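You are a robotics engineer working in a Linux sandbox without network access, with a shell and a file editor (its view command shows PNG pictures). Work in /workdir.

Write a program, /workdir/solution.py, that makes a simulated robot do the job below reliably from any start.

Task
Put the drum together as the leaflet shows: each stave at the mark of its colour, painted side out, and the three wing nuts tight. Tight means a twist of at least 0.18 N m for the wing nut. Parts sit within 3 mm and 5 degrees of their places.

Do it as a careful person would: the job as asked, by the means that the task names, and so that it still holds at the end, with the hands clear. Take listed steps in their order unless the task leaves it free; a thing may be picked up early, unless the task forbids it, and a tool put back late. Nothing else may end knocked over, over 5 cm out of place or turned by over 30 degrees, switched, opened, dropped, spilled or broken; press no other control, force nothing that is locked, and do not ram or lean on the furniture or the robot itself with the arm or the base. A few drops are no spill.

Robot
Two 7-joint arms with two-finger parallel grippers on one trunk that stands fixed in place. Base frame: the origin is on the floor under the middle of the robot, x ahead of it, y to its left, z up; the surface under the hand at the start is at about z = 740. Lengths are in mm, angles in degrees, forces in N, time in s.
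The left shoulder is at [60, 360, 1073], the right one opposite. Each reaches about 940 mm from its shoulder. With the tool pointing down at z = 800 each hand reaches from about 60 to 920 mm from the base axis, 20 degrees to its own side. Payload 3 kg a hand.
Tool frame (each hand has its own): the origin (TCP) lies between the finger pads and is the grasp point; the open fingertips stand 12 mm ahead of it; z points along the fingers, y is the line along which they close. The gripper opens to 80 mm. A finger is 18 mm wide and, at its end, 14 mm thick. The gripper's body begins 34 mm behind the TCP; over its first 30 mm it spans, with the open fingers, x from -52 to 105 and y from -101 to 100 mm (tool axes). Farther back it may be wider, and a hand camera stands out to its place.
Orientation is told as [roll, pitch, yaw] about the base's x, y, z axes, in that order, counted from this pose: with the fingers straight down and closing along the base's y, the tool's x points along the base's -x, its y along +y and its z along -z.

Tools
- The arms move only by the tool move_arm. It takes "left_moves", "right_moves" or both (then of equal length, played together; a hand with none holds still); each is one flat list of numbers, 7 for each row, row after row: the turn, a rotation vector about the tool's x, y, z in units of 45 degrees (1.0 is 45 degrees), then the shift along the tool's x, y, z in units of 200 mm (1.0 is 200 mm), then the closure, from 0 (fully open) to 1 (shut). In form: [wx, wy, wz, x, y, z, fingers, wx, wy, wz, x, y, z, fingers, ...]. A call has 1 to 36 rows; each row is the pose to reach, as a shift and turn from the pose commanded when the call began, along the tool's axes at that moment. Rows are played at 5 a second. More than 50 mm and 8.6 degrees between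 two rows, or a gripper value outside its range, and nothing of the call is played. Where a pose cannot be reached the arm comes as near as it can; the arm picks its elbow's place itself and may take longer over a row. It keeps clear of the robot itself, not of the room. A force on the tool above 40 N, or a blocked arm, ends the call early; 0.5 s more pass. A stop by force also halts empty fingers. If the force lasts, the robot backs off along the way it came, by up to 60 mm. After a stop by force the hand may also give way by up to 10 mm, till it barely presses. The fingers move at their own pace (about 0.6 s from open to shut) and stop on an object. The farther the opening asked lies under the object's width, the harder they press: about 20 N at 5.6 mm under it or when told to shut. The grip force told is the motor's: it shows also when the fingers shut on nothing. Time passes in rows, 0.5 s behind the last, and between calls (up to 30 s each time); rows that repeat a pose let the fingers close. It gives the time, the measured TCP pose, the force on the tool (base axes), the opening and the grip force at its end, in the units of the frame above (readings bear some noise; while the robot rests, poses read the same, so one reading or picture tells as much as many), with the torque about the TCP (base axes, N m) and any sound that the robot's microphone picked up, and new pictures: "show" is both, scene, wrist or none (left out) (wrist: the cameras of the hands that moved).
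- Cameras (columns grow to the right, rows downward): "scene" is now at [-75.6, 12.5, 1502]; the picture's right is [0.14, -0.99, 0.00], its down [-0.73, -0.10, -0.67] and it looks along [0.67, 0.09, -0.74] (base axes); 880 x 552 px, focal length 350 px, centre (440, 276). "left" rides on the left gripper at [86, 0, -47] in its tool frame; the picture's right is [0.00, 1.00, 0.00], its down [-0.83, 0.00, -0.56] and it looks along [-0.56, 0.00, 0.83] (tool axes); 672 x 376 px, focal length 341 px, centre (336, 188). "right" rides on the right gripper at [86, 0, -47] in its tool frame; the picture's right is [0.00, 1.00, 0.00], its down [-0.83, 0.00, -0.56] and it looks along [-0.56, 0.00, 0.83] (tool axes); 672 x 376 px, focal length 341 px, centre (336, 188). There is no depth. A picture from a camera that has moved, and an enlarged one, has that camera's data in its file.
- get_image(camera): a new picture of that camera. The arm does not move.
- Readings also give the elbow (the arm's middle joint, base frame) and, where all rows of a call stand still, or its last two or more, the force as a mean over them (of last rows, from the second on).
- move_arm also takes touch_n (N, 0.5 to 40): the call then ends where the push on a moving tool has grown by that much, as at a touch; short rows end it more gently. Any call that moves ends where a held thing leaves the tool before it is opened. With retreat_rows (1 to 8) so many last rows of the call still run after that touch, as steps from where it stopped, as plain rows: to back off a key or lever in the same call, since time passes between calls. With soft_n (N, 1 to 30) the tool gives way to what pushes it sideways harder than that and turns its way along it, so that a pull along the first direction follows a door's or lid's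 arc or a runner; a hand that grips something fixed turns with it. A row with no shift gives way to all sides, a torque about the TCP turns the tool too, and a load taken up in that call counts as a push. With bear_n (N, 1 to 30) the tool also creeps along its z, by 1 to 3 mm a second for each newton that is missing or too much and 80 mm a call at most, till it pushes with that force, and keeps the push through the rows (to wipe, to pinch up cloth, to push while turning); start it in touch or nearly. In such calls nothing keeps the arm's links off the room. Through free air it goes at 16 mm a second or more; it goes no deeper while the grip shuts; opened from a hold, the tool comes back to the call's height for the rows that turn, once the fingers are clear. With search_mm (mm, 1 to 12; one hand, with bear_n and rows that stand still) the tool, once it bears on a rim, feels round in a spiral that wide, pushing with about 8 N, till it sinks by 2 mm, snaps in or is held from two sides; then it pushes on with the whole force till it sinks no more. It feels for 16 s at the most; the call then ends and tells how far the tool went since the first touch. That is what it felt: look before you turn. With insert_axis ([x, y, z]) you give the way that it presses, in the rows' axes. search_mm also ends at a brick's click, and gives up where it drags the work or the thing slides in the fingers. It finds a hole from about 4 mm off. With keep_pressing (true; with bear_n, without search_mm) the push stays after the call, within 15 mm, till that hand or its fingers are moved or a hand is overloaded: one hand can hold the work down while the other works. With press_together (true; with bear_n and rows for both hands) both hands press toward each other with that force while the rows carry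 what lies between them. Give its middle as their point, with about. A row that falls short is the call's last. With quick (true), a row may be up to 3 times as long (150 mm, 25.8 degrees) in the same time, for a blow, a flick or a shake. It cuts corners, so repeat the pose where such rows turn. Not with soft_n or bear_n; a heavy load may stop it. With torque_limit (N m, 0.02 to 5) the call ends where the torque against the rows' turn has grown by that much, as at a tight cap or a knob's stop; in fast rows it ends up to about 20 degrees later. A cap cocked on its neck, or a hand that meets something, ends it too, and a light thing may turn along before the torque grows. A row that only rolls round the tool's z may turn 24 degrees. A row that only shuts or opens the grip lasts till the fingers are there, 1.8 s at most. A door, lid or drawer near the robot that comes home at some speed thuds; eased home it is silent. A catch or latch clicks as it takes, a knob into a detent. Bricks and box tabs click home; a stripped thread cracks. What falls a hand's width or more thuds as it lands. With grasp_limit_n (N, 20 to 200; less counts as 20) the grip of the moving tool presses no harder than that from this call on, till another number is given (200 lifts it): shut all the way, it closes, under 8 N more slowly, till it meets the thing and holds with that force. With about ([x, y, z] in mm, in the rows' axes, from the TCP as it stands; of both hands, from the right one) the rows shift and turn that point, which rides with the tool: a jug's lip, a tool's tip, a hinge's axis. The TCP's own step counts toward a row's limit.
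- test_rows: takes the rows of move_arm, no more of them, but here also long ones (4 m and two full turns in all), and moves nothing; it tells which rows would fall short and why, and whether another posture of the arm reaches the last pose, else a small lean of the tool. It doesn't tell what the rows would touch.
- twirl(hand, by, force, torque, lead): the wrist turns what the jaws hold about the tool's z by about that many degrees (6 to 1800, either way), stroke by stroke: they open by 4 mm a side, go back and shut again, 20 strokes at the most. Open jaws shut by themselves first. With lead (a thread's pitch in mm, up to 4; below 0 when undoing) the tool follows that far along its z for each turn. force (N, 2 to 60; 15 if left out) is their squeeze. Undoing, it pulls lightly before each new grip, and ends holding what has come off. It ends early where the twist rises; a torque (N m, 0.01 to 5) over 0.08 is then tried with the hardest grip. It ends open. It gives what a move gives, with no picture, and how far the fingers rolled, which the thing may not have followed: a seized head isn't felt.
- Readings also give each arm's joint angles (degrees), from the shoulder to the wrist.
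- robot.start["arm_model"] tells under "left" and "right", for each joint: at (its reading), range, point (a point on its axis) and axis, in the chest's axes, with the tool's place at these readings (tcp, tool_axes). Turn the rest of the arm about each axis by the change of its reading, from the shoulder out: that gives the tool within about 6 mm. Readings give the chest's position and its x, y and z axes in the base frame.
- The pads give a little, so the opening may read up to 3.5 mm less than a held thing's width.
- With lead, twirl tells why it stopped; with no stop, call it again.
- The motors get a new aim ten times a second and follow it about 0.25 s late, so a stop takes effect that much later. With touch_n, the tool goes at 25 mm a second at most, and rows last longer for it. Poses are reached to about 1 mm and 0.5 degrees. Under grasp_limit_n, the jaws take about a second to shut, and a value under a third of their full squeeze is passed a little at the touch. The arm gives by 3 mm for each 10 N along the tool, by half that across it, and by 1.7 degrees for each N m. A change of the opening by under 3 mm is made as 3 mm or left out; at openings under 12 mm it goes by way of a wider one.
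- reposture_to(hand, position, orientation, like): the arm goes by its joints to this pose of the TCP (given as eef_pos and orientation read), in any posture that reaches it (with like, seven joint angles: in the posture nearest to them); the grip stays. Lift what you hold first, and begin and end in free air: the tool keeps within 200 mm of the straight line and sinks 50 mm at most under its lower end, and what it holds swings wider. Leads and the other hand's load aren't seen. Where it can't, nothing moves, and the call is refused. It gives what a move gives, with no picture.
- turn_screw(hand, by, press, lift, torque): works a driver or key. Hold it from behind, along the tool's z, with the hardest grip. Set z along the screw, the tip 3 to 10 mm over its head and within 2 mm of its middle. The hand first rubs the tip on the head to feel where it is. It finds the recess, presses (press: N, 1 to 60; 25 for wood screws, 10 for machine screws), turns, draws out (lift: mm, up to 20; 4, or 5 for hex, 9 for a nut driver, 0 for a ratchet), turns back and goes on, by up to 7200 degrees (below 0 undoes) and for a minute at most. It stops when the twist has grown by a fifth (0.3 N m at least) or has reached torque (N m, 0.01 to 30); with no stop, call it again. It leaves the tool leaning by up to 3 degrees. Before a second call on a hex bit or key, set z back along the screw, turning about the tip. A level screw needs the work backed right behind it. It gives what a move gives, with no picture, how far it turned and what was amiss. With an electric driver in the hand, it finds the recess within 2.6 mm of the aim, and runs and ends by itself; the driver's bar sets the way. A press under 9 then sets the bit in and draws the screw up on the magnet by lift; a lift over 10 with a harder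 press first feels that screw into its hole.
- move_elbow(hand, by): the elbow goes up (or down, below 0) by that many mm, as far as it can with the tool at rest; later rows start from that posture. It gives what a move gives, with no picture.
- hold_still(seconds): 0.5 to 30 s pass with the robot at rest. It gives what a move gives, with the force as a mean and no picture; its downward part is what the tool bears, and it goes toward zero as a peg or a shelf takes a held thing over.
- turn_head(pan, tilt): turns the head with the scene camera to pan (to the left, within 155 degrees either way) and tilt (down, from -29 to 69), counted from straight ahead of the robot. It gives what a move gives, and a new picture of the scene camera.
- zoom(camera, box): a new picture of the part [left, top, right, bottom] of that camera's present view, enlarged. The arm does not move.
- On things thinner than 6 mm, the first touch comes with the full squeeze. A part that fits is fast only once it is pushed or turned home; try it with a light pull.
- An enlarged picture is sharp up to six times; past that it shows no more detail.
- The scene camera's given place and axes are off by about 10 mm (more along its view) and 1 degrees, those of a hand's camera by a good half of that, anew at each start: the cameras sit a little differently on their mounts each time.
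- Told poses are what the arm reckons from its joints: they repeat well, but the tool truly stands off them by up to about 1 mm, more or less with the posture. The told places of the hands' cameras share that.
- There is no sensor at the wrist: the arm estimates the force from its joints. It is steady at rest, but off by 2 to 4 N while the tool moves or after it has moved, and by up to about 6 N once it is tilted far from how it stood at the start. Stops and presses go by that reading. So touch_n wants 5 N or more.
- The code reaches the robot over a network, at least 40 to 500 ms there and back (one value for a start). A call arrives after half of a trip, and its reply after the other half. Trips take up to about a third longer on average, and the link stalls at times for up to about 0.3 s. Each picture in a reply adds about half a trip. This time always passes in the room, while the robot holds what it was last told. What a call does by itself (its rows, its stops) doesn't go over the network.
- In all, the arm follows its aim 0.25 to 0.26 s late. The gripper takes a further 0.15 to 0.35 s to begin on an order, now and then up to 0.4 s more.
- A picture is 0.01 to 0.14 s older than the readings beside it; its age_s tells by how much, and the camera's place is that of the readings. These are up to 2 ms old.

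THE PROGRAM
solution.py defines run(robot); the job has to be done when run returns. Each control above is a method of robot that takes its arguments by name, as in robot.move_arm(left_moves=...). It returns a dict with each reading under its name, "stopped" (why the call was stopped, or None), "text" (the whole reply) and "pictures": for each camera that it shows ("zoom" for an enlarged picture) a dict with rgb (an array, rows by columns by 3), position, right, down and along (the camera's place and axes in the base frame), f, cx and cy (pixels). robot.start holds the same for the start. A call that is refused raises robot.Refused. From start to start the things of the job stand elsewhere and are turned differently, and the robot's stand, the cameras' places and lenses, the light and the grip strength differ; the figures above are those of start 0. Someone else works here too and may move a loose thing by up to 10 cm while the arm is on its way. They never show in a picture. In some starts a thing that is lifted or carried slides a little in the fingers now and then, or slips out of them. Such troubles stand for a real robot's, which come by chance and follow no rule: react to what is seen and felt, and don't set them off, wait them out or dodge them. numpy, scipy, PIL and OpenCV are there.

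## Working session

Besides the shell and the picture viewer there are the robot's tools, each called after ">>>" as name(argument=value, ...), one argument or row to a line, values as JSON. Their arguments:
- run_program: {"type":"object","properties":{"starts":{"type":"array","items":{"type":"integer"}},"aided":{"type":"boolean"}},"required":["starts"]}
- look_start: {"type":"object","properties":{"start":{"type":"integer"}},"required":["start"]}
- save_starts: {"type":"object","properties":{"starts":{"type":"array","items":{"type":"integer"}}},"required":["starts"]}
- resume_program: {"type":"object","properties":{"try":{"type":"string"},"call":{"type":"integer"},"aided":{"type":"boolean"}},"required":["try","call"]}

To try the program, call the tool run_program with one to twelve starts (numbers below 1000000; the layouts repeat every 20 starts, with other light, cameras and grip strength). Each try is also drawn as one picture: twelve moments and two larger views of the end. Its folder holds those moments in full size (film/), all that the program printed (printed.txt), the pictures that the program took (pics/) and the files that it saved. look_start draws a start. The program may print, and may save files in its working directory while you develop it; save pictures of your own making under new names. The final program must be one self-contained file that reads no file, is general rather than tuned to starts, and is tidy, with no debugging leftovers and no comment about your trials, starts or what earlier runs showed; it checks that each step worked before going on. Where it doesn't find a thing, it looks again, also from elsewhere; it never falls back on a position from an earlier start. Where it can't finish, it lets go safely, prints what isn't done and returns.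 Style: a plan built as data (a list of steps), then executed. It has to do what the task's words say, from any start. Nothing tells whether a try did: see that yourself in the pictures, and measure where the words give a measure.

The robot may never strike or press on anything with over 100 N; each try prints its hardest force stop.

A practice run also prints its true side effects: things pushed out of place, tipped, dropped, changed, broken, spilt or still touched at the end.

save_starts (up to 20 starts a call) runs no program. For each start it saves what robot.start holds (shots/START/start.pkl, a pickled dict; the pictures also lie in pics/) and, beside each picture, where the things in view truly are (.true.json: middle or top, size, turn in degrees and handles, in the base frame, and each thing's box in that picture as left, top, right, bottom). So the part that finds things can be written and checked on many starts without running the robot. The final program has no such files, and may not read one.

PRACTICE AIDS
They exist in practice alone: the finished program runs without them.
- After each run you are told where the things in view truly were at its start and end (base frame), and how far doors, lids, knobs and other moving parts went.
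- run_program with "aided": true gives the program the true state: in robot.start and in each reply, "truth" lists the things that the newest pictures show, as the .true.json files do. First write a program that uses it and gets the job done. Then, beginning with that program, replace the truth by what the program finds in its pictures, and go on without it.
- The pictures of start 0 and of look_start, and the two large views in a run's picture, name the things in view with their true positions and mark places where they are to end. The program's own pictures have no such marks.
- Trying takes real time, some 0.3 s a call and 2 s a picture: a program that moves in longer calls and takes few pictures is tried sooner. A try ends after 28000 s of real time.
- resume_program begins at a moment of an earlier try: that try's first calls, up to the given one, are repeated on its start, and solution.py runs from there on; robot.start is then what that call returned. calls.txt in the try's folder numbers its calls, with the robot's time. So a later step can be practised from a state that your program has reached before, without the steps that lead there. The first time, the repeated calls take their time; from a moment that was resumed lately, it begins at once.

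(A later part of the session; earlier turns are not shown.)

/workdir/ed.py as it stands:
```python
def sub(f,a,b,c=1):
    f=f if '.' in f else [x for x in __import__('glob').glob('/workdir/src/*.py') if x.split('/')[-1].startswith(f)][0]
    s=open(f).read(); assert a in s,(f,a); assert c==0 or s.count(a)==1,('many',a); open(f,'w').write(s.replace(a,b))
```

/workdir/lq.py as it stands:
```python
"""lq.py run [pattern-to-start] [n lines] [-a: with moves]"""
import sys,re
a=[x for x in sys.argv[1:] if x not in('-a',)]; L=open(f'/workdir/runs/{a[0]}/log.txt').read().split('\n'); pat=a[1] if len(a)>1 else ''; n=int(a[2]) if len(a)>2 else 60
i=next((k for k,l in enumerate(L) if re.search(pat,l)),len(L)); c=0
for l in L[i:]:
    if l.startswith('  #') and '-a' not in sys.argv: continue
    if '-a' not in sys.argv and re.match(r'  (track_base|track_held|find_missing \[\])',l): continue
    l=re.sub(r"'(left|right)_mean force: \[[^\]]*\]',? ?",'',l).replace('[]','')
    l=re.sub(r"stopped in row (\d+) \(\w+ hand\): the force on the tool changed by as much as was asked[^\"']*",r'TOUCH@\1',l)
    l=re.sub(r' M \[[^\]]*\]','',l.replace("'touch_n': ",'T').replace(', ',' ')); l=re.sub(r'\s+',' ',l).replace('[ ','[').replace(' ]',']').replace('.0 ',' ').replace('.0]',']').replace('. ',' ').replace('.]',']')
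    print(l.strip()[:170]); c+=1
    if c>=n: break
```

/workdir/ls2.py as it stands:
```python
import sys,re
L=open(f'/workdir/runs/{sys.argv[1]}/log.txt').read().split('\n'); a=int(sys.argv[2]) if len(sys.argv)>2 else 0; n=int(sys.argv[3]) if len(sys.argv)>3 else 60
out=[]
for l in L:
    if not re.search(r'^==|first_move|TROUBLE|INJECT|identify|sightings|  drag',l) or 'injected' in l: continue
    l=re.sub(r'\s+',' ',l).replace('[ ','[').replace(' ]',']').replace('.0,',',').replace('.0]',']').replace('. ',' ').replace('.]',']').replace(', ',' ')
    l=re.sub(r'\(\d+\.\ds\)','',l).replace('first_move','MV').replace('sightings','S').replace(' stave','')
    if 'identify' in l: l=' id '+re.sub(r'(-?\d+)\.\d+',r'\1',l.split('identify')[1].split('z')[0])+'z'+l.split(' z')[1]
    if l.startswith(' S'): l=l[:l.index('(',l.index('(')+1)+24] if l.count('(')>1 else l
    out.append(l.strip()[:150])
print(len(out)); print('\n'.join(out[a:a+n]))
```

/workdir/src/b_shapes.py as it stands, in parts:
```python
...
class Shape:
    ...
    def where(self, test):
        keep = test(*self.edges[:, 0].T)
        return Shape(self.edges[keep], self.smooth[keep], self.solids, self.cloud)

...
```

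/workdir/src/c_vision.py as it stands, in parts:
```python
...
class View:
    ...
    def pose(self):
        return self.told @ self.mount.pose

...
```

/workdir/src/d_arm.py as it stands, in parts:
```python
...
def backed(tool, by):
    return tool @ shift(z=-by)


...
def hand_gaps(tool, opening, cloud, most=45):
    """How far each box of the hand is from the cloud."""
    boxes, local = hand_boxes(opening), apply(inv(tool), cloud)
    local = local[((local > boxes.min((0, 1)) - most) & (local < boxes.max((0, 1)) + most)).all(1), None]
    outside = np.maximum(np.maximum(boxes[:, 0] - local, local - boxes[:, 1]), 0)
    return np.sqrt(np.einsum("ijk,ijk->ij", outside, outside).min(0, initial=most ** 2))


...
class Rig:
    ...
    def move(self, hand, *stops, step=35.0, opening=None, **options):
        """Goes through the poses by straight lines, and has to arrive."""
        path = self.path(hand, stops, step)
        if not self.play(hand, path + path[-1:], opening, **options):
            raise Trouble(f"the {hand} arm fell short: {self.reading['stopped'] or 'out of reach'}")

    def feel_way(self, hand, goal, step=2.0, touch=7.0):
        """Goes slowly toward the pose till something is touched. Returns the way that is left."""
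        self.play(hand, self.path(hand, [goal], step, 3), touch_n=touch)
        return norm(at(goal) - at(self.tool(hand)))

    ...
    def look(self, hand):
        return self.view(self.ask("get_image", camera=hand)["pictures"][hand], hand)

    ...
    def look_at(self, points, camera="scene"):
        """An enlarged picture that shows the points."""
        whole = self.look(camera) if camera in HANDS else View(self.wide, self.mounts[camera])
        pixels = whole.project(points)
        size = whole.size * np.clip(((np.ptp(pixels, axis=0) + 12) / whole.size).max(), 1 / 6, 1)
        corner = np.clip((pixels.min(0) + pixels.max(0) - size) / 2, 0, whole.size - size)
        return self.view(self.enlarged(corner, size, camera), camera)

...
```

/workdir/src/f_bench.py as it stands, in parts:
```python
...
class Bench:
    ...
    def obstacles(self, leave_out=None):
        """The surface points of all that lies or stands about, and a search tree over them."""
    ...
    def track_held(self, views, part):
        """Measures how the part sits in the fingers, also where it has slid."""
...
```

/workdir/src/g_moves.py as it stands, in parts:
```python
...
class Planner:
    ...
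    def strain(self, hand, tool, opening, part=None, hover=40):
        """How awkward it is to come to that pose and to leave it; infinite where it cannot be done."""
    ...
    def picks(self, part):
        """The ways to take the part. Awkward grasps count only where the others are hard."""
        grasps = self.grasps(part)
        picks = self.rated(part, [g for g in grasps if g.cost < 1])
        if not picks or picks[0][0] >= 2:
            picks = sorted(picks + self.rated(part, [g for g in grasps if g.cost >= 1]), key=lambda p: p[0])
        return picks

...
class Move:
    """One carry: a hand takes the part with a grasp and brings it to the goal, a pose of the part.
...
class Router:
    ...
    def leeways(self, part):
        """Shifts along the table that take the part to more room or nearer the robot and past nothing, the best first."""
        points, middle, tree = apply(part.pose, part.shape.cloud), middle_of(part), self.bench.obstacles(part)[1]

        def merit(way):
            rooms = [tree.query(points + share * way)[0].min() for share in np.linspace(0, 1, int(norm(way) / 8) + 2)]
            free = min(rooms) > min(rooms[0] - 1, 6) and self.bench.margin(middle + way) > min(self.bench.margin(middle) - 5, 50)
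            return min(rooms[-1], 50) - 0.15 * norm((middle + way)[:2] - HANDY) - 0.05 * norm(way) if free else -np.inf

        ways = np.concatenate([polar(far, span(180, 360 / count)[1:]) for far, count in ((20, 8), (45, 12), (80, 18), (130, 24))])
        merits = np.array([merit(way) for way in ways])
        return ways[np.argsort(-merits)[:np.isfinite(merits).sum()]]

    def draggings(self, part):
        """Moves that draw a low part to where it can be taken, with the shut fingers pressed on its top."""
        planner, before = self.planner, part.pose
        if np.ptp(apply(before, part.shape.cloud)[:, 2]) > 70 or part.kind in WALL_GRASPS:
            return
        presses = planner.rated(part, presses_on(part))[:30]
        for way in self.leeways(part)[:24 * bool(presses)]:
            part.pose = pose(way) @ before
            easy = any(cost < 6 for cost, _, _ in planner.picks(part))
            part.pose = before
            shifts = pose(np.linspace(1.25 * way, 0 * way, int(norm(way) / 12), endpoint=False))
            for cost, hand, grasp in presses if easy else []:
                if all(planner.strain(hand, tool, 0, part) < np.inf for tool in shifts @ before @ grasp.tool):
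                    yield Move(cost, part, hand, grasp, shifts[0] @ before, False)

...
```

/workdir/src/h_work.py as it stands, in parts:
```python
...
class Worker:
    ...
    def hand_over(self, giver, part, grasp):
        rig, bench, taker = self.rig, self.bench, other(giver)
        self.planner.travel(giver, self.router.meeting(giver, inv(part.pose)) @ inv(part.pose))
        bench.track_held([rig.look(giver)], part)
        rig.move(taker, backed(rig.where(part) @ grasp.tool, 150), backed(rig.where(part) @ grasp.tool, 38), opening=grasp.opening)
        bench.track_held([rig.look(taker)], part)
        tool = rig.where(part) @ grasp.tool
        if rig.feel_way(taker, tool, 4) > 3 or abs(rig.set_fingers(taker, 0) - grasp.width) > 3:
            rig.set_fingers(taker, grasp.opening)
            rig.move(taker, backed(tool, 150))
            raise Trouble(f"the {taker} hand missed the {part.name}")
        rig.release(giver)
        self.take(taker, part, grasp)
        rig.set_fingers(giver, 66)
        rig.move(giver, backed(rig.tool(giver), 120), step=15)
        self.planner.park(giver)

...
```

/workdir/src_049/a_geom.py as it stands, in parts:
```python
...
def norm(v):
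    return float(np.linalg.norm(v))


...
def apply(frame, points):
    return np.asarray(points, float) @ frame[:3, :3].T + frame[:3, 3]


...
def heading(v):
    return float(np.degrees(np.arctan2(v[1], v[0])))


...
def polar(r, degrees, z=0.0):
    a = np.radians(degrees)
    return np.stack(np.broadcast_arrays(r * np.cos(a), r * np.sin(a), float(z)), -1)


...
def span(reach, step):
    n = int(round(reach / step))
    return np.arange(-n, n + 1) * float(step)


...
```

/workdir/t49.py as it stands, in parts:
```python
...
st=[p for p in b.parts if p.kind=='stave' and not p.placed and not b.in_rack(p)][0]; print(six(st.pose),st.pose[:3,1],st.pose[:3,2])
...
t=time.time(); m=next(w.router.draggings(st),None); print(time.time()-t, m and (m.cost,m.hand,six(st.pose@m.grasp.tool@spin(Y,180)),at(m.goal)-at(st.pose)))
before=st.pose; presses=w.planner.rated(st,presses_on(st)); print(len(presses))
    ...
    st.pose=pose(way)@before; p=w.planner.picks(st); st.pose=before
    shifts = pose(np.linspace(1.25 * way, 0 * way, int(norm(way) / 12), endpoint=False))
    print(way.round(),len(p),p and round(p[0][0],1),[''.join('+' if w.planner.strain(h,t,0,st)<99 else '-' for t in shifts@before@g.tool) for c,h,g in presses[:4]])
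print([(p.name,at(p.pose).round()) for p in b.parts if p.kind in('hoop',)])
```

```bash
cd /workdir && cat > e1.py <<'E'
from ed import sub
sub('g_','''        ways = np.concatenate([polar(far, span(180, 360 / count)[1:]) for far, count in ((20, 8), (45, 12), (80, 18), (130, 24))])
''','''        ways = np.concatenate([polar(far, heading(part.pose[:, 2]) + span(180, 360 / count)[1:])
                               for far, count in ((20, 8), (35, 12), (55, 12), (80, 18), (130, 24))])
''')
sub('g_','''            shifts = pose(np.linspace(1.25 * way, 0 * way, int(norm(way) / 12), endpoint=False))
            for cost, hand, grasp in presses if easy else []:
                if all(planner.strain(hand, tool, 0, part) < np.inf for tool in shifts @ before @ grasp.tool):
                    yield Move(cost, part, hand, grasp, shifts[0] @ before, False)
''','''            shifts = pose(np.linspace(1.2 * way, 0 * way, int(norm(way) / 6), endpoint=False))
            for cost, hand, grasp in presses if easy else []:
                tools = shifts @ before @ grasp.tool
                if planner.strain(hand, tools[0], 0, part) < np.inf and min(hand_gaps(t, 0, cloud).min() for t in tools) > 2.5:
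                    yield Move(cost, part, hand, grasp, shifts[0] @ before, False)
''')
sub('g_','''        planner, before = self.planner, part.pose
''','''        planner, before, cloud = self.planner, part.pose, self.bench.obstacles(part)[0]
''')
sub('h_','''        bench.track_held([rig.look(giver)], part)
        rig.move(taker, backed(rig.where(part) @ grasp.tool, 150), backed(rig.where(part) @ grasp.tool, 38), opening=grasp.opening)
        bench.track_held([rig.look(taker)], part)
        tool = rig.where(part) @ grasp.tool
        if rig.feel_way(taker, tool, 4) > 3 or''','''        bench.track_held([rig.look(giver), rig.look_at(apply(rig.where(part), part.shape.cloud))], part)
        rig.move(taker, backed(rig.where(part) @ grasp.tool, 150), opening=grasp.opening)
        for back in 50, 30:
            rig.move(taker, backed(rig.where(part) @ grasp.tool, back))
            bench.track_held([rig.look(taker)], part)
        tool = rig.where(part) @ grasp.tool
        rig.move(taker, backed(tool, 24))
        if rig.feel_way(taker, tool, 4, 9) > 4 or''')
E
python e1.py; python t49.py 2>&1 | cut -c1-200 | grep -A1 "^\[\[" | tail -1; python ls2.py 051_start0 14 60 | grep -v "^S\|no way" | cut -c1-130 | head -32
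```

```text
3.492133617401123 None
74
== step 0 red call 24 t 41.3
MV red [709 333 880 0 0 92] 2.42 left grasp [0 0 -4 0 12 0] seat
INJECT [680.8 167 1036.6]
== survey call 31 t 68.5
id  [594 121 749 86 -51 -35] z [-0.81 -0.57 -0.15] y [-0.19 0.01 0.98]
== step 0 red call 50 t 109.3
MV red [594 122 750 86 -51 -35] 4.21 left grasp [2 5 -93 -76 38 50] ('stage' [480 223 782 69 -31 -49])
!! TROUBLE the red slipped from the fingers
== survey call 58 t 138.0
id  [578 165 747 76 -74 -60] z [-0.98 -0.06 -0.17] y [-0.17 0.03 0.99]
== step 0 red call 79 t 191.2
MV red [578 165 747 76 -75 -60] 2.58 left grasp [0 4 -48 -75 77 63] ('stage' [526 321 746 1 -145 -101])
== survey call 92 t 220.9
MV red [526 325 746 4 -125 -125] 2.03 right grasp [0 6 -90 -69 -69 -69] seat PASS
== step 1 red call 138 t 319.4
MV red [759 178 880 0 0 92] 1.87 left grasp [0 0 -4 -19 0 179] seat
!! TROUBLE something is in the way of the fingers at the red
== survey call 143 t 327.2
== step 1 red call 155 t 352.7
MV red [803 257 880 0 0 92] 1.99 left grasp [0 0 -4 -19 0 179] seat
INJECT [559.5 4.9 987.8]
== survey call 166 t 376.6
id  [559 6 899 -0 0 90] z [0 0 1] y [-1 -0 0]
== step 1 red call 185 t 417.3
MV red [559 6 899 -0 0 90] 1.27 left grasp [0 0 -4 -19 0 179] seat
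== step 2 red call 206 t 458.1
MV red [759 177 880 0 0 91] 3.07 left grasp [0 0 -4 0 12 0] seat
!! TROUBLE something is in the way of the fingers at the red
== survey call 212 t 469.6
== step 2 red call 224 t 491.3
MV red [759 179 880 0 0 92] 3.34 left grasp [0 0 -4 -19 0 179] seat
```

```bash
cd /workdir && python lq.py 051_start0 "step 1 red stave call 138" 9 -a; python lq.py 051_start0 "step 2 red stave call 206" 9 -a | tail -6; python lq.py 051_start0 "step 0 red stave call 50" 11 -a | tail -7; cat >> t49.py <<'E'
cloud=b.obstacles(st)[0]
for way in w.router.leeways(st):
    st.pose=pose(way)@before; p=w.planner.picks(st); st.pose=before
    shifts = pose(np.linspace(1.2 * way, 0 * way, int(norm(way) / 6), endpoint=False))
    print('W',way.round(),len(p),[(w.planner.strain(h,(shifts@before@g.tool)[0],0,st)<99,[int(hand_gaps(t,0,cloud).min()) for t in (shifts@before@g.tool)[::-2]]) for c,h,g in presses[:2]])
for c,h,g in presses: t=before@g.tool; print('P',t[:3,2],t[:3,1],hand_gaps(t,0,cloud).round())
E
python t49.py 2>&1 | cut -c1-200 | grep "^[WP] "
```

```text
== step 1 red stave call 138 t 319.4
first_move red stave [759 178 880 0 0 92] 1.87 left grasp [0 0 -4 -19 0 179] seat (0.3s)
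# 139 l 11 t 322.9 [759.2 170.7 913] [-0.2 11.8 -88.3] F [0.9 2.5 -0.3] w 26.5 0.1
spot red stave 0.71 at [758.97 176.64 879.72] moved [-0.18 -1.49 -0.21] [-0.02 0 -0.23] (0.1s)
# 141 l 2 t 324.5 [759.3 170.6 901.4] [-0.2 12.2 -88.8] F [0.8 2.2 -0.1] w 26.5 0
# 142 l 7 {T7.0} t 326.1 [759.9 173 892.9] [-0.3 12.2 -88.8] F [0.9 1.9 0.5] w 26.2 0 ["TOUCH@5's line as far along as the tool got"]
# 143 l 2 t 327.2 [758.3 168.8 912.8] [-0.2 11.7 -88.8] F [1.4 1.5 0.3] w 26.5 0.1
!! TROUBLE something is in the way of the fingers at the red stave
== survey call 143 t 327.2
# 208 l 5 t 465.2 [760.2 184.2 912.3] [-0.1 12.2 91.2] F [1.6 0.4 -0.6] w 26.5 0.1
spot red stave 0.71 at [759.18 179.1 879.53] moved [0.21 2.47 -0.19] [-0.05 0.04 0.77] (0.1s)
# 210 l 2 t 466.7 [758.1 184.3 901.1] [0.5 11.9 92.1] F [1.3 1.9 0.9] w 26.5 0.1
# 211 l 7 {T7.0} t 468.5 [759.8 182 892.1] [0.5 11.9 92.1] F [0.9 0.4 1.2] w 26.5 0 ["TOUCH@5's line as far along as the tool got"]
# 212 l 2 t 469.6 [758.2 188.3 913.2] [-0.1 12.4 92] F [0.6 2.2 0.3] w 26.5 0
!! TROUBLE something is in the way of the fingers at the red stave
# 53 l 1 {T10} t 130.6 [656.4 171.9 803.9] [0.2 -19.8 2.3] F [0.6 1.4 0.6] w 79.7 0
spot red stave 0.77 at [588.93 118.19 748.43] moved [-5.32 -3.78 -1.18] [1.89 0.64 0.64] (0.1s)
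# 55 l 2 t 132.1 [654.9 170.5 792.1] [-0.3 -20.4 2.5] F [1 1.2 0.8] w 79.7 0.3
# 56 l 7 {T7.0} t 134.2 [662.6 169.3 766.9] [0.1 -19.9 2.9] F [0.9 1.1 0.8] w 79.7 0.1
# 57 l 2 t 136.2 [662.7 169.4 767] [0.1 -19.9 2.9] F [0.9 1.4 0.9] w 46.2 20
# 58 l 5 {T14} t 138 [663.5 170.5 790.7] [0.1 -19.9 2.9] F [0.6 0.4 -0.2] w 36.2 0.2 ['stopped in row 5 (left hand): the held thing left the tool; the commanded pose is n
!! TROUBLE the red stave slipped from the fingers
W [-54.  12.   0.] 4 [(False, [6, 2, 0, 0, 0]), (False, [10, 13, 13, 4, 0])]
W [20. -4.  0.] 0 [(False, [8, 0]), (False, [0, 0])]
W [34. -8.  0.] 0 [(False, [7, 0, 0]), (False, [0, 0, 0])]
W [ 54. -12.   0.] 0 [(False, [8, 0, 0, 0, 0]), (False, [0, 0, 0, 0, 0])]
W [ 4. 20.  0.] 0 [(False, [3, 0]), (False, [5, 3])]
W [-127.   29.    0.] 2 [(True, [6, 2, 0, 0, 0, 0, 2, 8, 2, 0, 3]), (True, [10, 13, 13, 3, 0, 0, 4, 6, 1, 0, 2])]
W [ 78. -18.   0.] 0 [(False, [8, 0, 0, 0, 0, 0, 0]), (False, [0, 0, 0, 0, 0, 0, 0])]
W [-67.  43.   0.] 7 [(False, [4, 0, 0, 0, 0, 0, 0]), (False, [11, 11, 5, 0, 0, 0, 0])]
W [37. 40.  0.] 0 [(False, [5, 2, 0, 0, 0]), (False, [2, 0, 0, 0, 0])]
W [127. -29.   0.] 0 [(False, [8, 0, 0, 0, 0, 0, 0, 0, 0, 0, 0]), (False, [0, 0, 0, 0, 0, 0, 0, 0, 0, 0, 0])]
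P [ 0.67 -0.39 -0.63] [-0.5  -0.87  0.  ] [12. 16. 27. 32. 16. 27.  9. 27. 21. 41.]
P [ 0.75 -0.2  -0.63] [-0.26 -0.97  0.  ] [13. 14. 26. 29.  5. 25. 23. 25. 20. 41.]
```

```bash
cd /workdir && wc -l src/*.py && cat src/h_work.py
```

```text
   116 src/a_geom.py
   153 src/b_shapes.py
   345 src/c_vision.py
   312 src/d_arm.py
   214 src/e_find.py
   358 src/f_bench.py
   450 src/g_moves.py
   457 src/h_work.py
  2405 total
# ---------------------------------------------------------------- the work

FULL_TWIST, DRAG = 0.55, 1.5
NUT_SEAT, NUT_START = 191.0, 196.0
OVER_NUT = pose(15.5 * Z, FINGERS_DOWN)
ANY_WAY = span(180, 15)[1:]


class Step:
    """One line of the plan: an action of the worker's, and for a part its seat, a pose in the base's frame.

    entry is how far above the seat the part first meets what takes it, above how far it is held to be
    aimed, and short how far it may be let go. turns are the turns about its axis that leave it
    the same, and lean is how far the tool may lean meanwhile.
    """

    def __init__(self, action, kind, seat=None, entry=0.0, above=50.0, short=0.0, turns=(0,), lean=20.0, colour=None):
        self.action, self.kind, self.colour = action, kind, colour
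        self.seat, self.entry, self.above, self.short, self.turns, self.lean = seat, entry, above, short, turns, lean
        self.part, self.done = None, False

    @property
    def name(self):
        return f"{self.colour} {self.kind}" if self.colour else self.kind

    def fits(self, part, base):
        """Whether the part is in this step's seat. A nut may be anywhere on its thread."""
        local = inv(base.pose @ self.seat) @ part.pose
        off = middle_of(part, local) - part.shape.cloud.mean(0)
        if self.kind == "nut":
            off[2] -= np.clip(off[2], NUT_SEAT - NUT_START, 0)
        upright = abs(local[2, 2]) if self.kind == "buffer" else local[2, 2]
        turned = min(abs(wrap(heading(local[:, 0]) - a)) for a in self.turns)
        return part.name == self.name and norm(off) < 3.5 and upright > 0.995 and turned < 8


def make_plan(marks):
    """The leaflet's steps, in its order. marks are the colours at the base's nine slots."""
    rods = [polar(ROD_RADIUS, 120 * k) for k in range(3)]
    return [
        *(Step("place", "stave", slot, entry=TENON, above=154, lean=42, colour=colour)
          for colour in ("red", "white", "blue") for slot, mark in zip(BASE_SLOTS, marks) if mark == colour),
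        Step("place", "ring", shift(z=140), entry=6.4, above=34, turns=ANY_WAY),
        Step("place", "head", shift(z=154), entry=7, above=34, turns=ANY_WAY),
        Step("place", "hoop", shift(z=163), entry=24, above=50, short=6, turns=(0, 120, 240)),
        *(Step("place", "buffer", pose(rod + 179 * Z), entry=21, above=46, turns=ANY_WAY, lean=28) for rod in rods),
        *(Step("place", "nut", pose(rod + NUT_START * Z), entry=4, above=30, turns=ANY_WAY, lean=3) for rod in rods),
        Step("run_down", "running down of the nuts"),
        Step("tighten", "tightening of the nuts"),
    ]


class Worker:
    def __init__(self, robot):
        self.rig = Rig(robot)
        self.bench = Bench(self.rig)
        self.planner = Planner(self.rig, self.bench)
        self.router = Router(self.planner)
        self.plan, self.origin, self.idle = [], None, {hand: [] for hand in HANDS}

    # ---- looking

    def prepare(self):
        """Finds the base, sets the three cameras right on it, finds the parts and makes the plan."""
        rig, bench = self.rig, self.bench
        for hand in HANDS:
            start = rig.tool(hand)
            rig.move(hand, raised(start, max(1100 - start[2, 3], 0)), self.planner.parking(hand), step=45)
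        wide, overview = rig.look_wide(), bench.overview()
        if find_base(overview, bench.base) < SHOWS["base"]:
            raise Trouble("the base is not in sight")
        seen_base = bench.base.pose
        bench.base.pose = level(raised(seen_base, TABLE - seen_base[2, 3]))
        for hand in "right", "left":
            self.planner.call_up(hand)
            target, views = at(bench.base.pose) + BASE_HEIGHT * Z, []
            for yaw, aside, opening in (-45, -90, 80), (-20, 110, 30), (45, 90, 55), (20, -110, 15):
                axes = downward(heading(target - rig.arms[hand].points[0]) + yaw)
                rig.move(hand, pose(target - axes @ apply(CAMERA, [aside, 0, 345]), axes), opening=opening)
                views.append(rig.look(hand))
            bench.calibrate(hand, views)
        self.examine([overview], bench.take_stock(wide, overview, seen_base))
        self.plan = make_plan(bench.marks)

    def look_round(self, spot, yaws, radius=None):
        """Pictures of a spot from those sides, by the nearer hand. With a radius, they are enlarged to show that much of it."""
        rig, views = self.rig, []
        hand = min(HANDS, key=lambda h: norm(rig.arms[h].points[0] - spot))
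        self.planner.call_up(hand)
        for yaw in yaws:
            axes = downward(heading(spot - rig.arms[hand].points[0]) + yaw * rig.arms[hand].side)
            tool = pose(spot - axes @ apply(CAMERA, (self.bench.floor + 350 - spot[2]) * Z), axes)
            with contextlib.suppress(Trouble):
                self.planner.travel(hand, self.planner.drawn_in(rig.arms[hand], tool), 80)
                views.append(rig.look_at(spot + polar(radius, span(180, 30)), hand) if radius else rig.look(hand))
        return views

    def examine(self, views, doubtful, most=4):
        """Takes a close look at what may be missing parts in these views."""
        bench, looked = self.bench, []
        for quality, probe in doubtful:
            middle = middle_of(probe)
            if bench.missing(probe.kind) and bench.credible(probe, quality + 0.12, probe.pose) \
                    and len(looked) < most and all(norm(middle - spot) > 25 for spot in looked):
                looked.append(middle)
                close = self.look_round(middle, (-120, -25, 70), np.ptp(probe.shape.cloud, axis=0).max() / 2 + 40)
                bench.confirm(close + views[:1 + 2 * (probe.kind == "stave")], probe)

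    def survey(self):
        """Looks at all things anew, seeks those that are not where they were, and notes which steps still hold."""
        bench = self.bench
        self.clear_hands()
        overview = bench.overview()
        bench.track_base(overview)
        bench.track_rack(overview)
        for part in bench.parts:
            part.known &= part.kind != "stave" or part.placed or bench.in_rack(part)
        for spot in bench.places_to_look():
            views = [overview] + self.look_round(np.r_[spot, bench.floor + 40], (-65, 65))
            bench.review(views, [p for p in bench.parts if not p.covered])
            self.examine(views, bench.find_missing(views, spot + [[-240], [240]]))
        for step in self.plan:
            if step.action == "place" and not (step.part and step.part.covered):
                step.part = next((p for p in bench.bodies if step.fits(p, bench.base)), None)
                step.done = step.part is not None
        for part in bench.parts:
            part.placed = any(step.part is part for step in self.plan)

    def sight(self, hand, part, hemmed=False):
        """Measures the base and the held part in one pair of pictures. Among its like, the part is left to the hand's camera."""
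        rig, bench = self.rig, self.bench
        load = apply(rig.where(part), part.shape.cloud)
        close, scene = rig.look(hand), rig.look_at(np.concatenate([bench.drum_outline(), load]))
        bench.track_base(scene, close)
        if hemmed:
            bench.refine_held([close], part)
        else:
            bench.track_held([close, scene], part)

    # ---- taking and leaving

    def pick(self, move):
        """Takes the part. Tells whether it was where the move was planned for."""
        rig, bench, planner = self.rig, self.bench, self.planner
        hand, part, planned = move.hand, move.part, move.part.pose
        planner.tried.append(planned @ move.grasp.tool)
        planner.call_up(hand)
        planner.travel(hand, backed(planned @ move.grasp.tool, 38), move.grasp.opening)
        bench.relocate(rig.look(hand), part)
        if displacement(part, planned) > 7:
            return False
        grasp = min(planner.grasps(part), key=move.grasp.unlikeness)
        tool = part.pose @ grasp.tool
        if norm(turn_of(inv(rig.tool(hand)) @ tool)) > 12:
            return False
        rig.move(hand, backed(tool, 26))
        if rig.feel_way(hand, tool, 4) > 2.5:
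            rig.move(hand, backed(tool, 38))
            raise Trouble(f"something is in the way of the fingers at the {part.name}")
        if grasp.flush:
            rig.feel_way(hand, raised(tool, -4), 1, 5)
        width = rig.set_fingers(hand, 0)
        if not (3 < width < grasp.opening - 3 if grasp.rough else abs(width - grasp.width) < 3):
            rig.set_fingers(hand, grasp.opening)
            rig.move(hand, backed(tool, 38))
            raise Trouble(f"the fingers missed the {part.name}")
        self.origin = part.pose
        self.take(hand, part, grasp)
        if rig.feel_way(hand, raised(rig.tool(hand), 24), 5, 14) > 8:
            rig.feel_way(hand, tool)
            self.let_go(hand, grasp.opening)
            raise Trouble(f"the {part.name} does not come away")
        return True

    def drag(self, move):
        """Draws the part over the table with the fingertips."""
        rig, hand, tool = self.rig, move.hand, move.part.pose @ move.grasp.tool
        self.planner.tried.append(tool)
        self.planner.call_up(hand)
        self.planner.travel(hand, raised(tool, 25), 0)
        if rig.feel_way(hand, raised(tool, -6), 2, 6) < 14:
            rig.feel_way(hand, raised(move.goal @ inv(move.part.pose), -2.5) @ rig.tool(hand), 5, 22)
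            move.part.pose = pose((at(rig.tool(hand)) - at(tool)) * [1, 1, 0]) @ move.part.pose
        rig.move(hand, raised(rig.tool(hand), 25), step=8)
        move.part.known = False

    def take(self, hand, part, grasp):
        self.rig.take(hand, part)
        part.pose = shift(y=-(part.pose @ grasp.tool)[1, 3]) @ part.pose

    def let_go(self, hand, opening):
        self.rig.release(hand)
        self.rig.set_fingers(hand, opening)
        self.rig.move(hand, backed(self.rig.tool(hand), 38), step=12)

    def put_down(self, hand, part, goal, opening):
        rig = self.rig
        self.planner.travel(hand, raised(goal @ inv(part.pose), 25))
        self.bench.track_held([rig.look(hand)], part)
        rig.feel_way(hand, raised(goal @ inv(part.pose), 7), 4)
        rig.feel_way(hand, raised(goal @ inv(part.pose), -3), 1, 5)
        rig.move(hand, raised(rig.tool(hand), 1))
        self.let_go(hand, opening)
        part.pose = self.router.settled(part, goal)

    def clear_hands(self):
        """Puts back what the hands hold, and parks them."""
        for hand, part in self.rig.held.items():
            if part:
                grasp = Grasp(inv(part.pose), min(self.rig.opening(hand) + 14, 80), self.rig.opening(hand))
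                move = self.router.racking(part, hand, grasp)
                try:
                    self.put_down(hand, part, move.goal if move else self.origin, grasp.opening)
                except Trouble:
                    if part.hand:
                        self.rig.feel_way(hand, raised(self.rig.tool(hand), -300), 5)
                        self.let_go(hand, grasp.opening)
                    part.known = False
        for hand in sorted(HANDS, key=lambda h: -self.rig.tool(h)[2, 3]):
            self.planner.park(hand)

    def hand_over(self, giver, part, grasp):
        rig, bench, taker = self.rig, self.bench, other(giver)
        self.planner.travel(giver, self.router.meeting(giver, inv(part.pose)) @ inv(part.pose))
        bench.track_held([rig.look(giver), rig.look_at(apply(rig.where(part), part.shape.cloud))], part)
        rig.move(taker, backed(rig.where(part) @ grasp.tool, 150), opening=grasp.opening)
        for back in 50, 30:
            rig.move(taker, backed(rig.where(part) @ grasp.tool, back))
            bench.track_held([rig.look(taker)], part)
        tool = rig.where(part) @ grasp.tool
        rig.move(taker, backed(tool, 24))
        if rig.feel_way(taker, tool, 4, 9) > 4 or abs(rig.set_fingers(taker, 0) - grasp.width) > 3:
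            rig.set_fingers(taker, grasp.opening)
            rig.move(taker, backed(tool, 150))
            raise Trouble(f"the {taker} hand missed the {part.name}")
        rig.release(giver)
        self.take(taker, part, grasp)
        rig.set_fingers(giver, 66)
        rig.move(giver, backed(rig.tool(giver), 120), step=15)
        self.planner.park(giver)

    # ---- the steps

    def insert(self, hand, part, step, seat):
        """Brings the held part over its seat and lowers it in, trying round about where it meets an edge."""
        rig, bench = self.rig, self.bench
        outward = seat[:3, 1] * 6 if step.kind == "stave" else np.zeros(3)

        def aim(rise, aside=np.zeros(3)):
            return raised(bench.base.pose @ pose(aside) @ seat @ inv(part.pose), rise)

        for _ in range(3):
            self.planner.travel(hand, aim(step.above, outward))
            self.sight(hand, part)
            if norm((at(aim(step.above, outward)) - at(rig.tool(hand)))[:2]) < 12:
                break
        points = part.shape.cloud[abs(part.shape.cloud[:, 2] - part.shape.cloud[:, 2].min()) < 1]
        for nudge in [(0, 0), (0, 0), *polar(0.9, [0, 180, 90, 270])[:, :2], *polar(1.7, span(180, 45)[1:])[:, :2]]:
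            rig.move(hand, aim(step.above - 8, outward))
            if rig.feel_way(hand, aim(step.entry + 9, outward), 5) > 4:
                raise Trouble(f"the {part.name} met something on its way down")
            self.sight(hand, part, step.kind == "stave")
            aside = seat[:3, :2] @ nudge
            rig.settle(hand, aim(step.entry + 3, aside), apply(part.pose, points))
            rig.feel_way(hand, raised(rig.tool(hand), -7), 1)
            proud = (rig.tool(hand) - aim(0))[2, 3]
            if proud < step.entry - 2:
                rig.feel_way(hand, raised(rig.tool(hand), -proud - 4), 2, 9)
                proud = (rig.tool(hand) - aim(0))[2, 3]
            if proud < step.short + 2.9:
                return
            rig.move(hand, raised(rig.tool(hand), step.entry + 8 - proud), aim(step.entry + 9, outward), step=6)
            rig.move(hand, aim(step.above, outward), step=15)
            self.sight(hand, part)
        raise Trouble(f"the {part.name} does not go in")

    def place(self, step):
        """Brings a part for the step one move nearer to its seat."""
        bench, move = self.bench, self.router.first_move(step)
        hand, part, grasp, seat = move.hand, move.part, move.grasp, inv(bench.base.pose) @ move.goal
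        if not grasp.width:
            self.drag(move)
            self.survey()
            return
        if not self.pick(move):
            return
        if not move.seats:
            self.put_down(hand, part, move.goal, grasp.opening)
            if part.kind == "stave" and (grasp.rough or displacement(part, move.goal) > 5):
                self.survey()
            return
        if move.second:
            self.hand_over(hand, part, move.second)
            hand, grasp = other(hand), move.second
        self.insert(hand, part, step, seat)
        if step.kind == "nut":
            self.start_nut(hand, part, seat)
        else:
            self.let_go(hand, grasp.width + 10)
            part.pose = bench.base.pose @ seat
        step.part, step.done, part.placed = part, True, True
        self.check_seat(hand, part)
        for earlier in self.plan[:self.plan.index(step)]:
            earlier.part.covered |= earlier.kind != step.kind

    def check_seat(self, hand, part):
        close = self.rig.look(hand)
        if part.kind == "nut" or not self.bench.seated([close], part):
            self.bench.track_base(self.rig.look_at(self.bench.drum_outline()), close)
            if not self.bench.seated([close], part):
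                raise Trouble(f"the {part.name} does not sit right")

    # ---- the nuts

    def start_nut(self, hand, nut, seat):
        """Turns the nut, which sits on the rod's tip, onto the thread and leaves it."""
        turned, _ = self.rig.roll(hand, 250, 12, bear_n=5)
        self.rig.release(hand)
        nut.pose = pose(at(self.bench.base.pose @ seat) - PITCH * turned / 360 * Z, level(nut.pose)[:3, :3])
        self.rig.set_fingers(hand, WINGS_OPEN)
        self.leave_nut(hand, nut)

    def grip_barrel(self, hand, nut):
        """Takes the nut by its barrel, with the wings between the fingers, which drive them where the barrel slips.

        Returns how far the wrist can turn from there.
        """
        rig, arm = self.rig, self.rig.arms[hand]
        tool = min(nut.pose @ spin(Z, [68, 248]) @ OVER_NUT, key=lambda t: abs(arm.wrist(t) - 55))
        if abs(arm.wrist(tool) - arm.wrist(rig.tool(hand))) > 10:
            rig.roll(hand, arm.wrist(rig.tool(hand)) - arm.wrist(tool), 22)
        rig.move(hand, tool)
        if not 13 < rig.set_fingers(hand, 0) < 30:
            rig.set_fingers(hand, WINGS_OPEN)
            raise Trouble("the fingers missed a nut's barrel")
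        return 150 + arm.wrist(tool)

    def stroke(self, hand, nut, by, each):
        """Turns the gripped nut on. Tells whether the twist stopped the hand."""
        turned, stopped = self.rig.roll(hand, by, each, torque_limit=FULL_TWIST)
        sinks = np.clip(nut.pose[2, 3] - self.bench.floor - NUT_SEAT, 0, PITCH * turned / 360)
        nut.pose = raised(nut.pose, -sinks) @ spin(Z, -turned)
        return stopped

    def slack(self, nut):
        """How far the nut can be turned before it may meet its buffer."""
        return 360 * (nut.pose[2, 3] - self.bench.floor - NUT_SEAT - 0.3) / PITCH

    def pull_tight(self, hand, nut):
        """Turns the nut bit by bit till the wrist bears the full twist or the whole drum turns along.

        The drum takes well over the twist that is asked to be turned on the table. Returns the nut's own turn, or None.
        """
        rig, bench = self.rig, self.bench
        turned, room, unseen, drag, twists = 0, 0, 0, 0, [0.2, 0.2]
        while drag < DRAG and min(twists[-3:]) < FULL_TWIST and turned < 1200:
            if room < 20:
                rig.set_fingers(hand, WINGS_OPEN)
                self.idle[hand].append(rig.moment(hand)[2])
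                room = self.grip_barrel(hand, nut)
                bench.track_drag(hand, nut, unseen)
                unseen = 0
            by = np.interp(max(twists[-2:]), [0.1, 0.2, 0.35], [20, 10, 5])
            stopped = self.stroke(hand, nut, by, 4)
            twists.append(max(rig.moment(hand)[2] - np.median(self.idle[hand]), 0.2 * stopped))
            turned, room, unseen = turned + by, room - by, unseen + by
            if max(twists[-2:]) > 0.1:
                drag, unseen = bench.track_drag(hand, nut, unseen), 0
        rig.set_fingers(hand, WINGS_OPEN)
        return turned - drag if turned < 1200 else None

    def reach_nut(self, nut):
        """Brings the open fingers of the handier hand round the wings of a nut on its rod. Returns that hand."""
        rig, planner = self.rig, self.planner
        ways = [(planner.strain(hand, tool, WINGS_OPEN, nut) + planner.parked(hand), hand, tool)
                for hand in HANDS for tool in nut.pose @ spin(Z, [0, 180]) @ OVER_NUT]
        _, hand, tool = min(ways, key=lambda w: w[0])
        grasp = inv(nut.pose) @ tool
        planner.call_up(hand)
        planner.travel(hand, backed(tool, 42), WINGS_OPEN)
        self.idle[hand].append(rig.moment(hand)[2])
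        self.check_seat(hand, nut)
        rig.move(hand, backed(nut.pose @ grasp, 28))
        if rig.feel_way(hand, nut.pose @ grasp, 4) > 3:
            raise Trouble("something is in the way of the fingers at a nut")
        return hand

    def leave_nut(self, hand, nut):
        """Lifts the open fingers off, and turns the hand so that its camera faces the wings."""
        rig, wrist = self.rig, self.rig.arms[hand].wrist
        tools = [t for t in nut.pose @ spin(Z, [0, 180]) @ OVER_NUT if abs(wrist(t)) < 150]
        tool = min(tools, key=lambda t: abs(wrist(t) - wrist(rig.tool(hand))))
        rig.move(hand, backed(rig.tool(hand), 20), backed(tool, 42))
        self.idle[hand].append(rig.moment(hand)[2])

    def nuts(self):
        return [step.part for step in self.plan if step.kind == "nut"]

    def run_down(self, step):
        """Turns each nut down till it nearly meets its buffer, so that the hoop stays level."""
        for nut in reversed(self.nuts()):
            if self.slack(nut) > 30:
                hand, stopped = self.reach_nut(nut), False
                while self.slack(nut) > 30 and not stopped:
                    stopped = self.stroke(hand, nut, min(self.slack(nut), self.grip_barrel(hand, nut)), 20)
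                    self.rig.set_fingers(hand, WINGS_OPEN)
                    self.bench.track_drag(hand, nut, 8)
                self.leave_nut(hand, nut)
        step.done = True

    def tighten(self, step):
        """Goes round the nuts till one has been pulled tight and the other two are found tight after it."""
        firm = 0
        for nut in self.nuts() * 4:
            hand = self.reach_nut(nut)
            turned = self.pull_tight(hand, nut)
            self.leave_nut(hand, nut)
            firm = 0 if turned is None else firm + 1 if turned < 60 else 1
            if firm == 3:
                step.done = True
                return
        raise Trouble("the nuts do not get tight")

    # ---- the whole job

    def do(self, step):
        for _ in range(8):
            getattr(self, step.action)(step)
            if step.done:
                return
        raise Trouble(f"the {step.name} does not get to its place")

    def carry_out(self):
        """Works through the plan. After a trouble it looks anew, till that has been in vain too often."""
        furthest = in_vain = 0
        for attempt in range(20):
            try:
                if attempt:
                    self.survey()
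                for step in self.plan:
                    if not step.done:
                        self.do(step)
                return
            except Trouble as trouble:
                print(trouble)
            done = sum(step.done for step in self.plan)
            furthest, in_vain = max(furthest, done), 1 if done > furthest else in_vain + 1
            if in_vain > 5:
                return


def run(robot):
    worker = Worker(robot)
    worker.prepare()
    worker.carry_out()
    worker.clear_hands()
    print("not done:", [step.name for step in worker.plan if not step.done])
```

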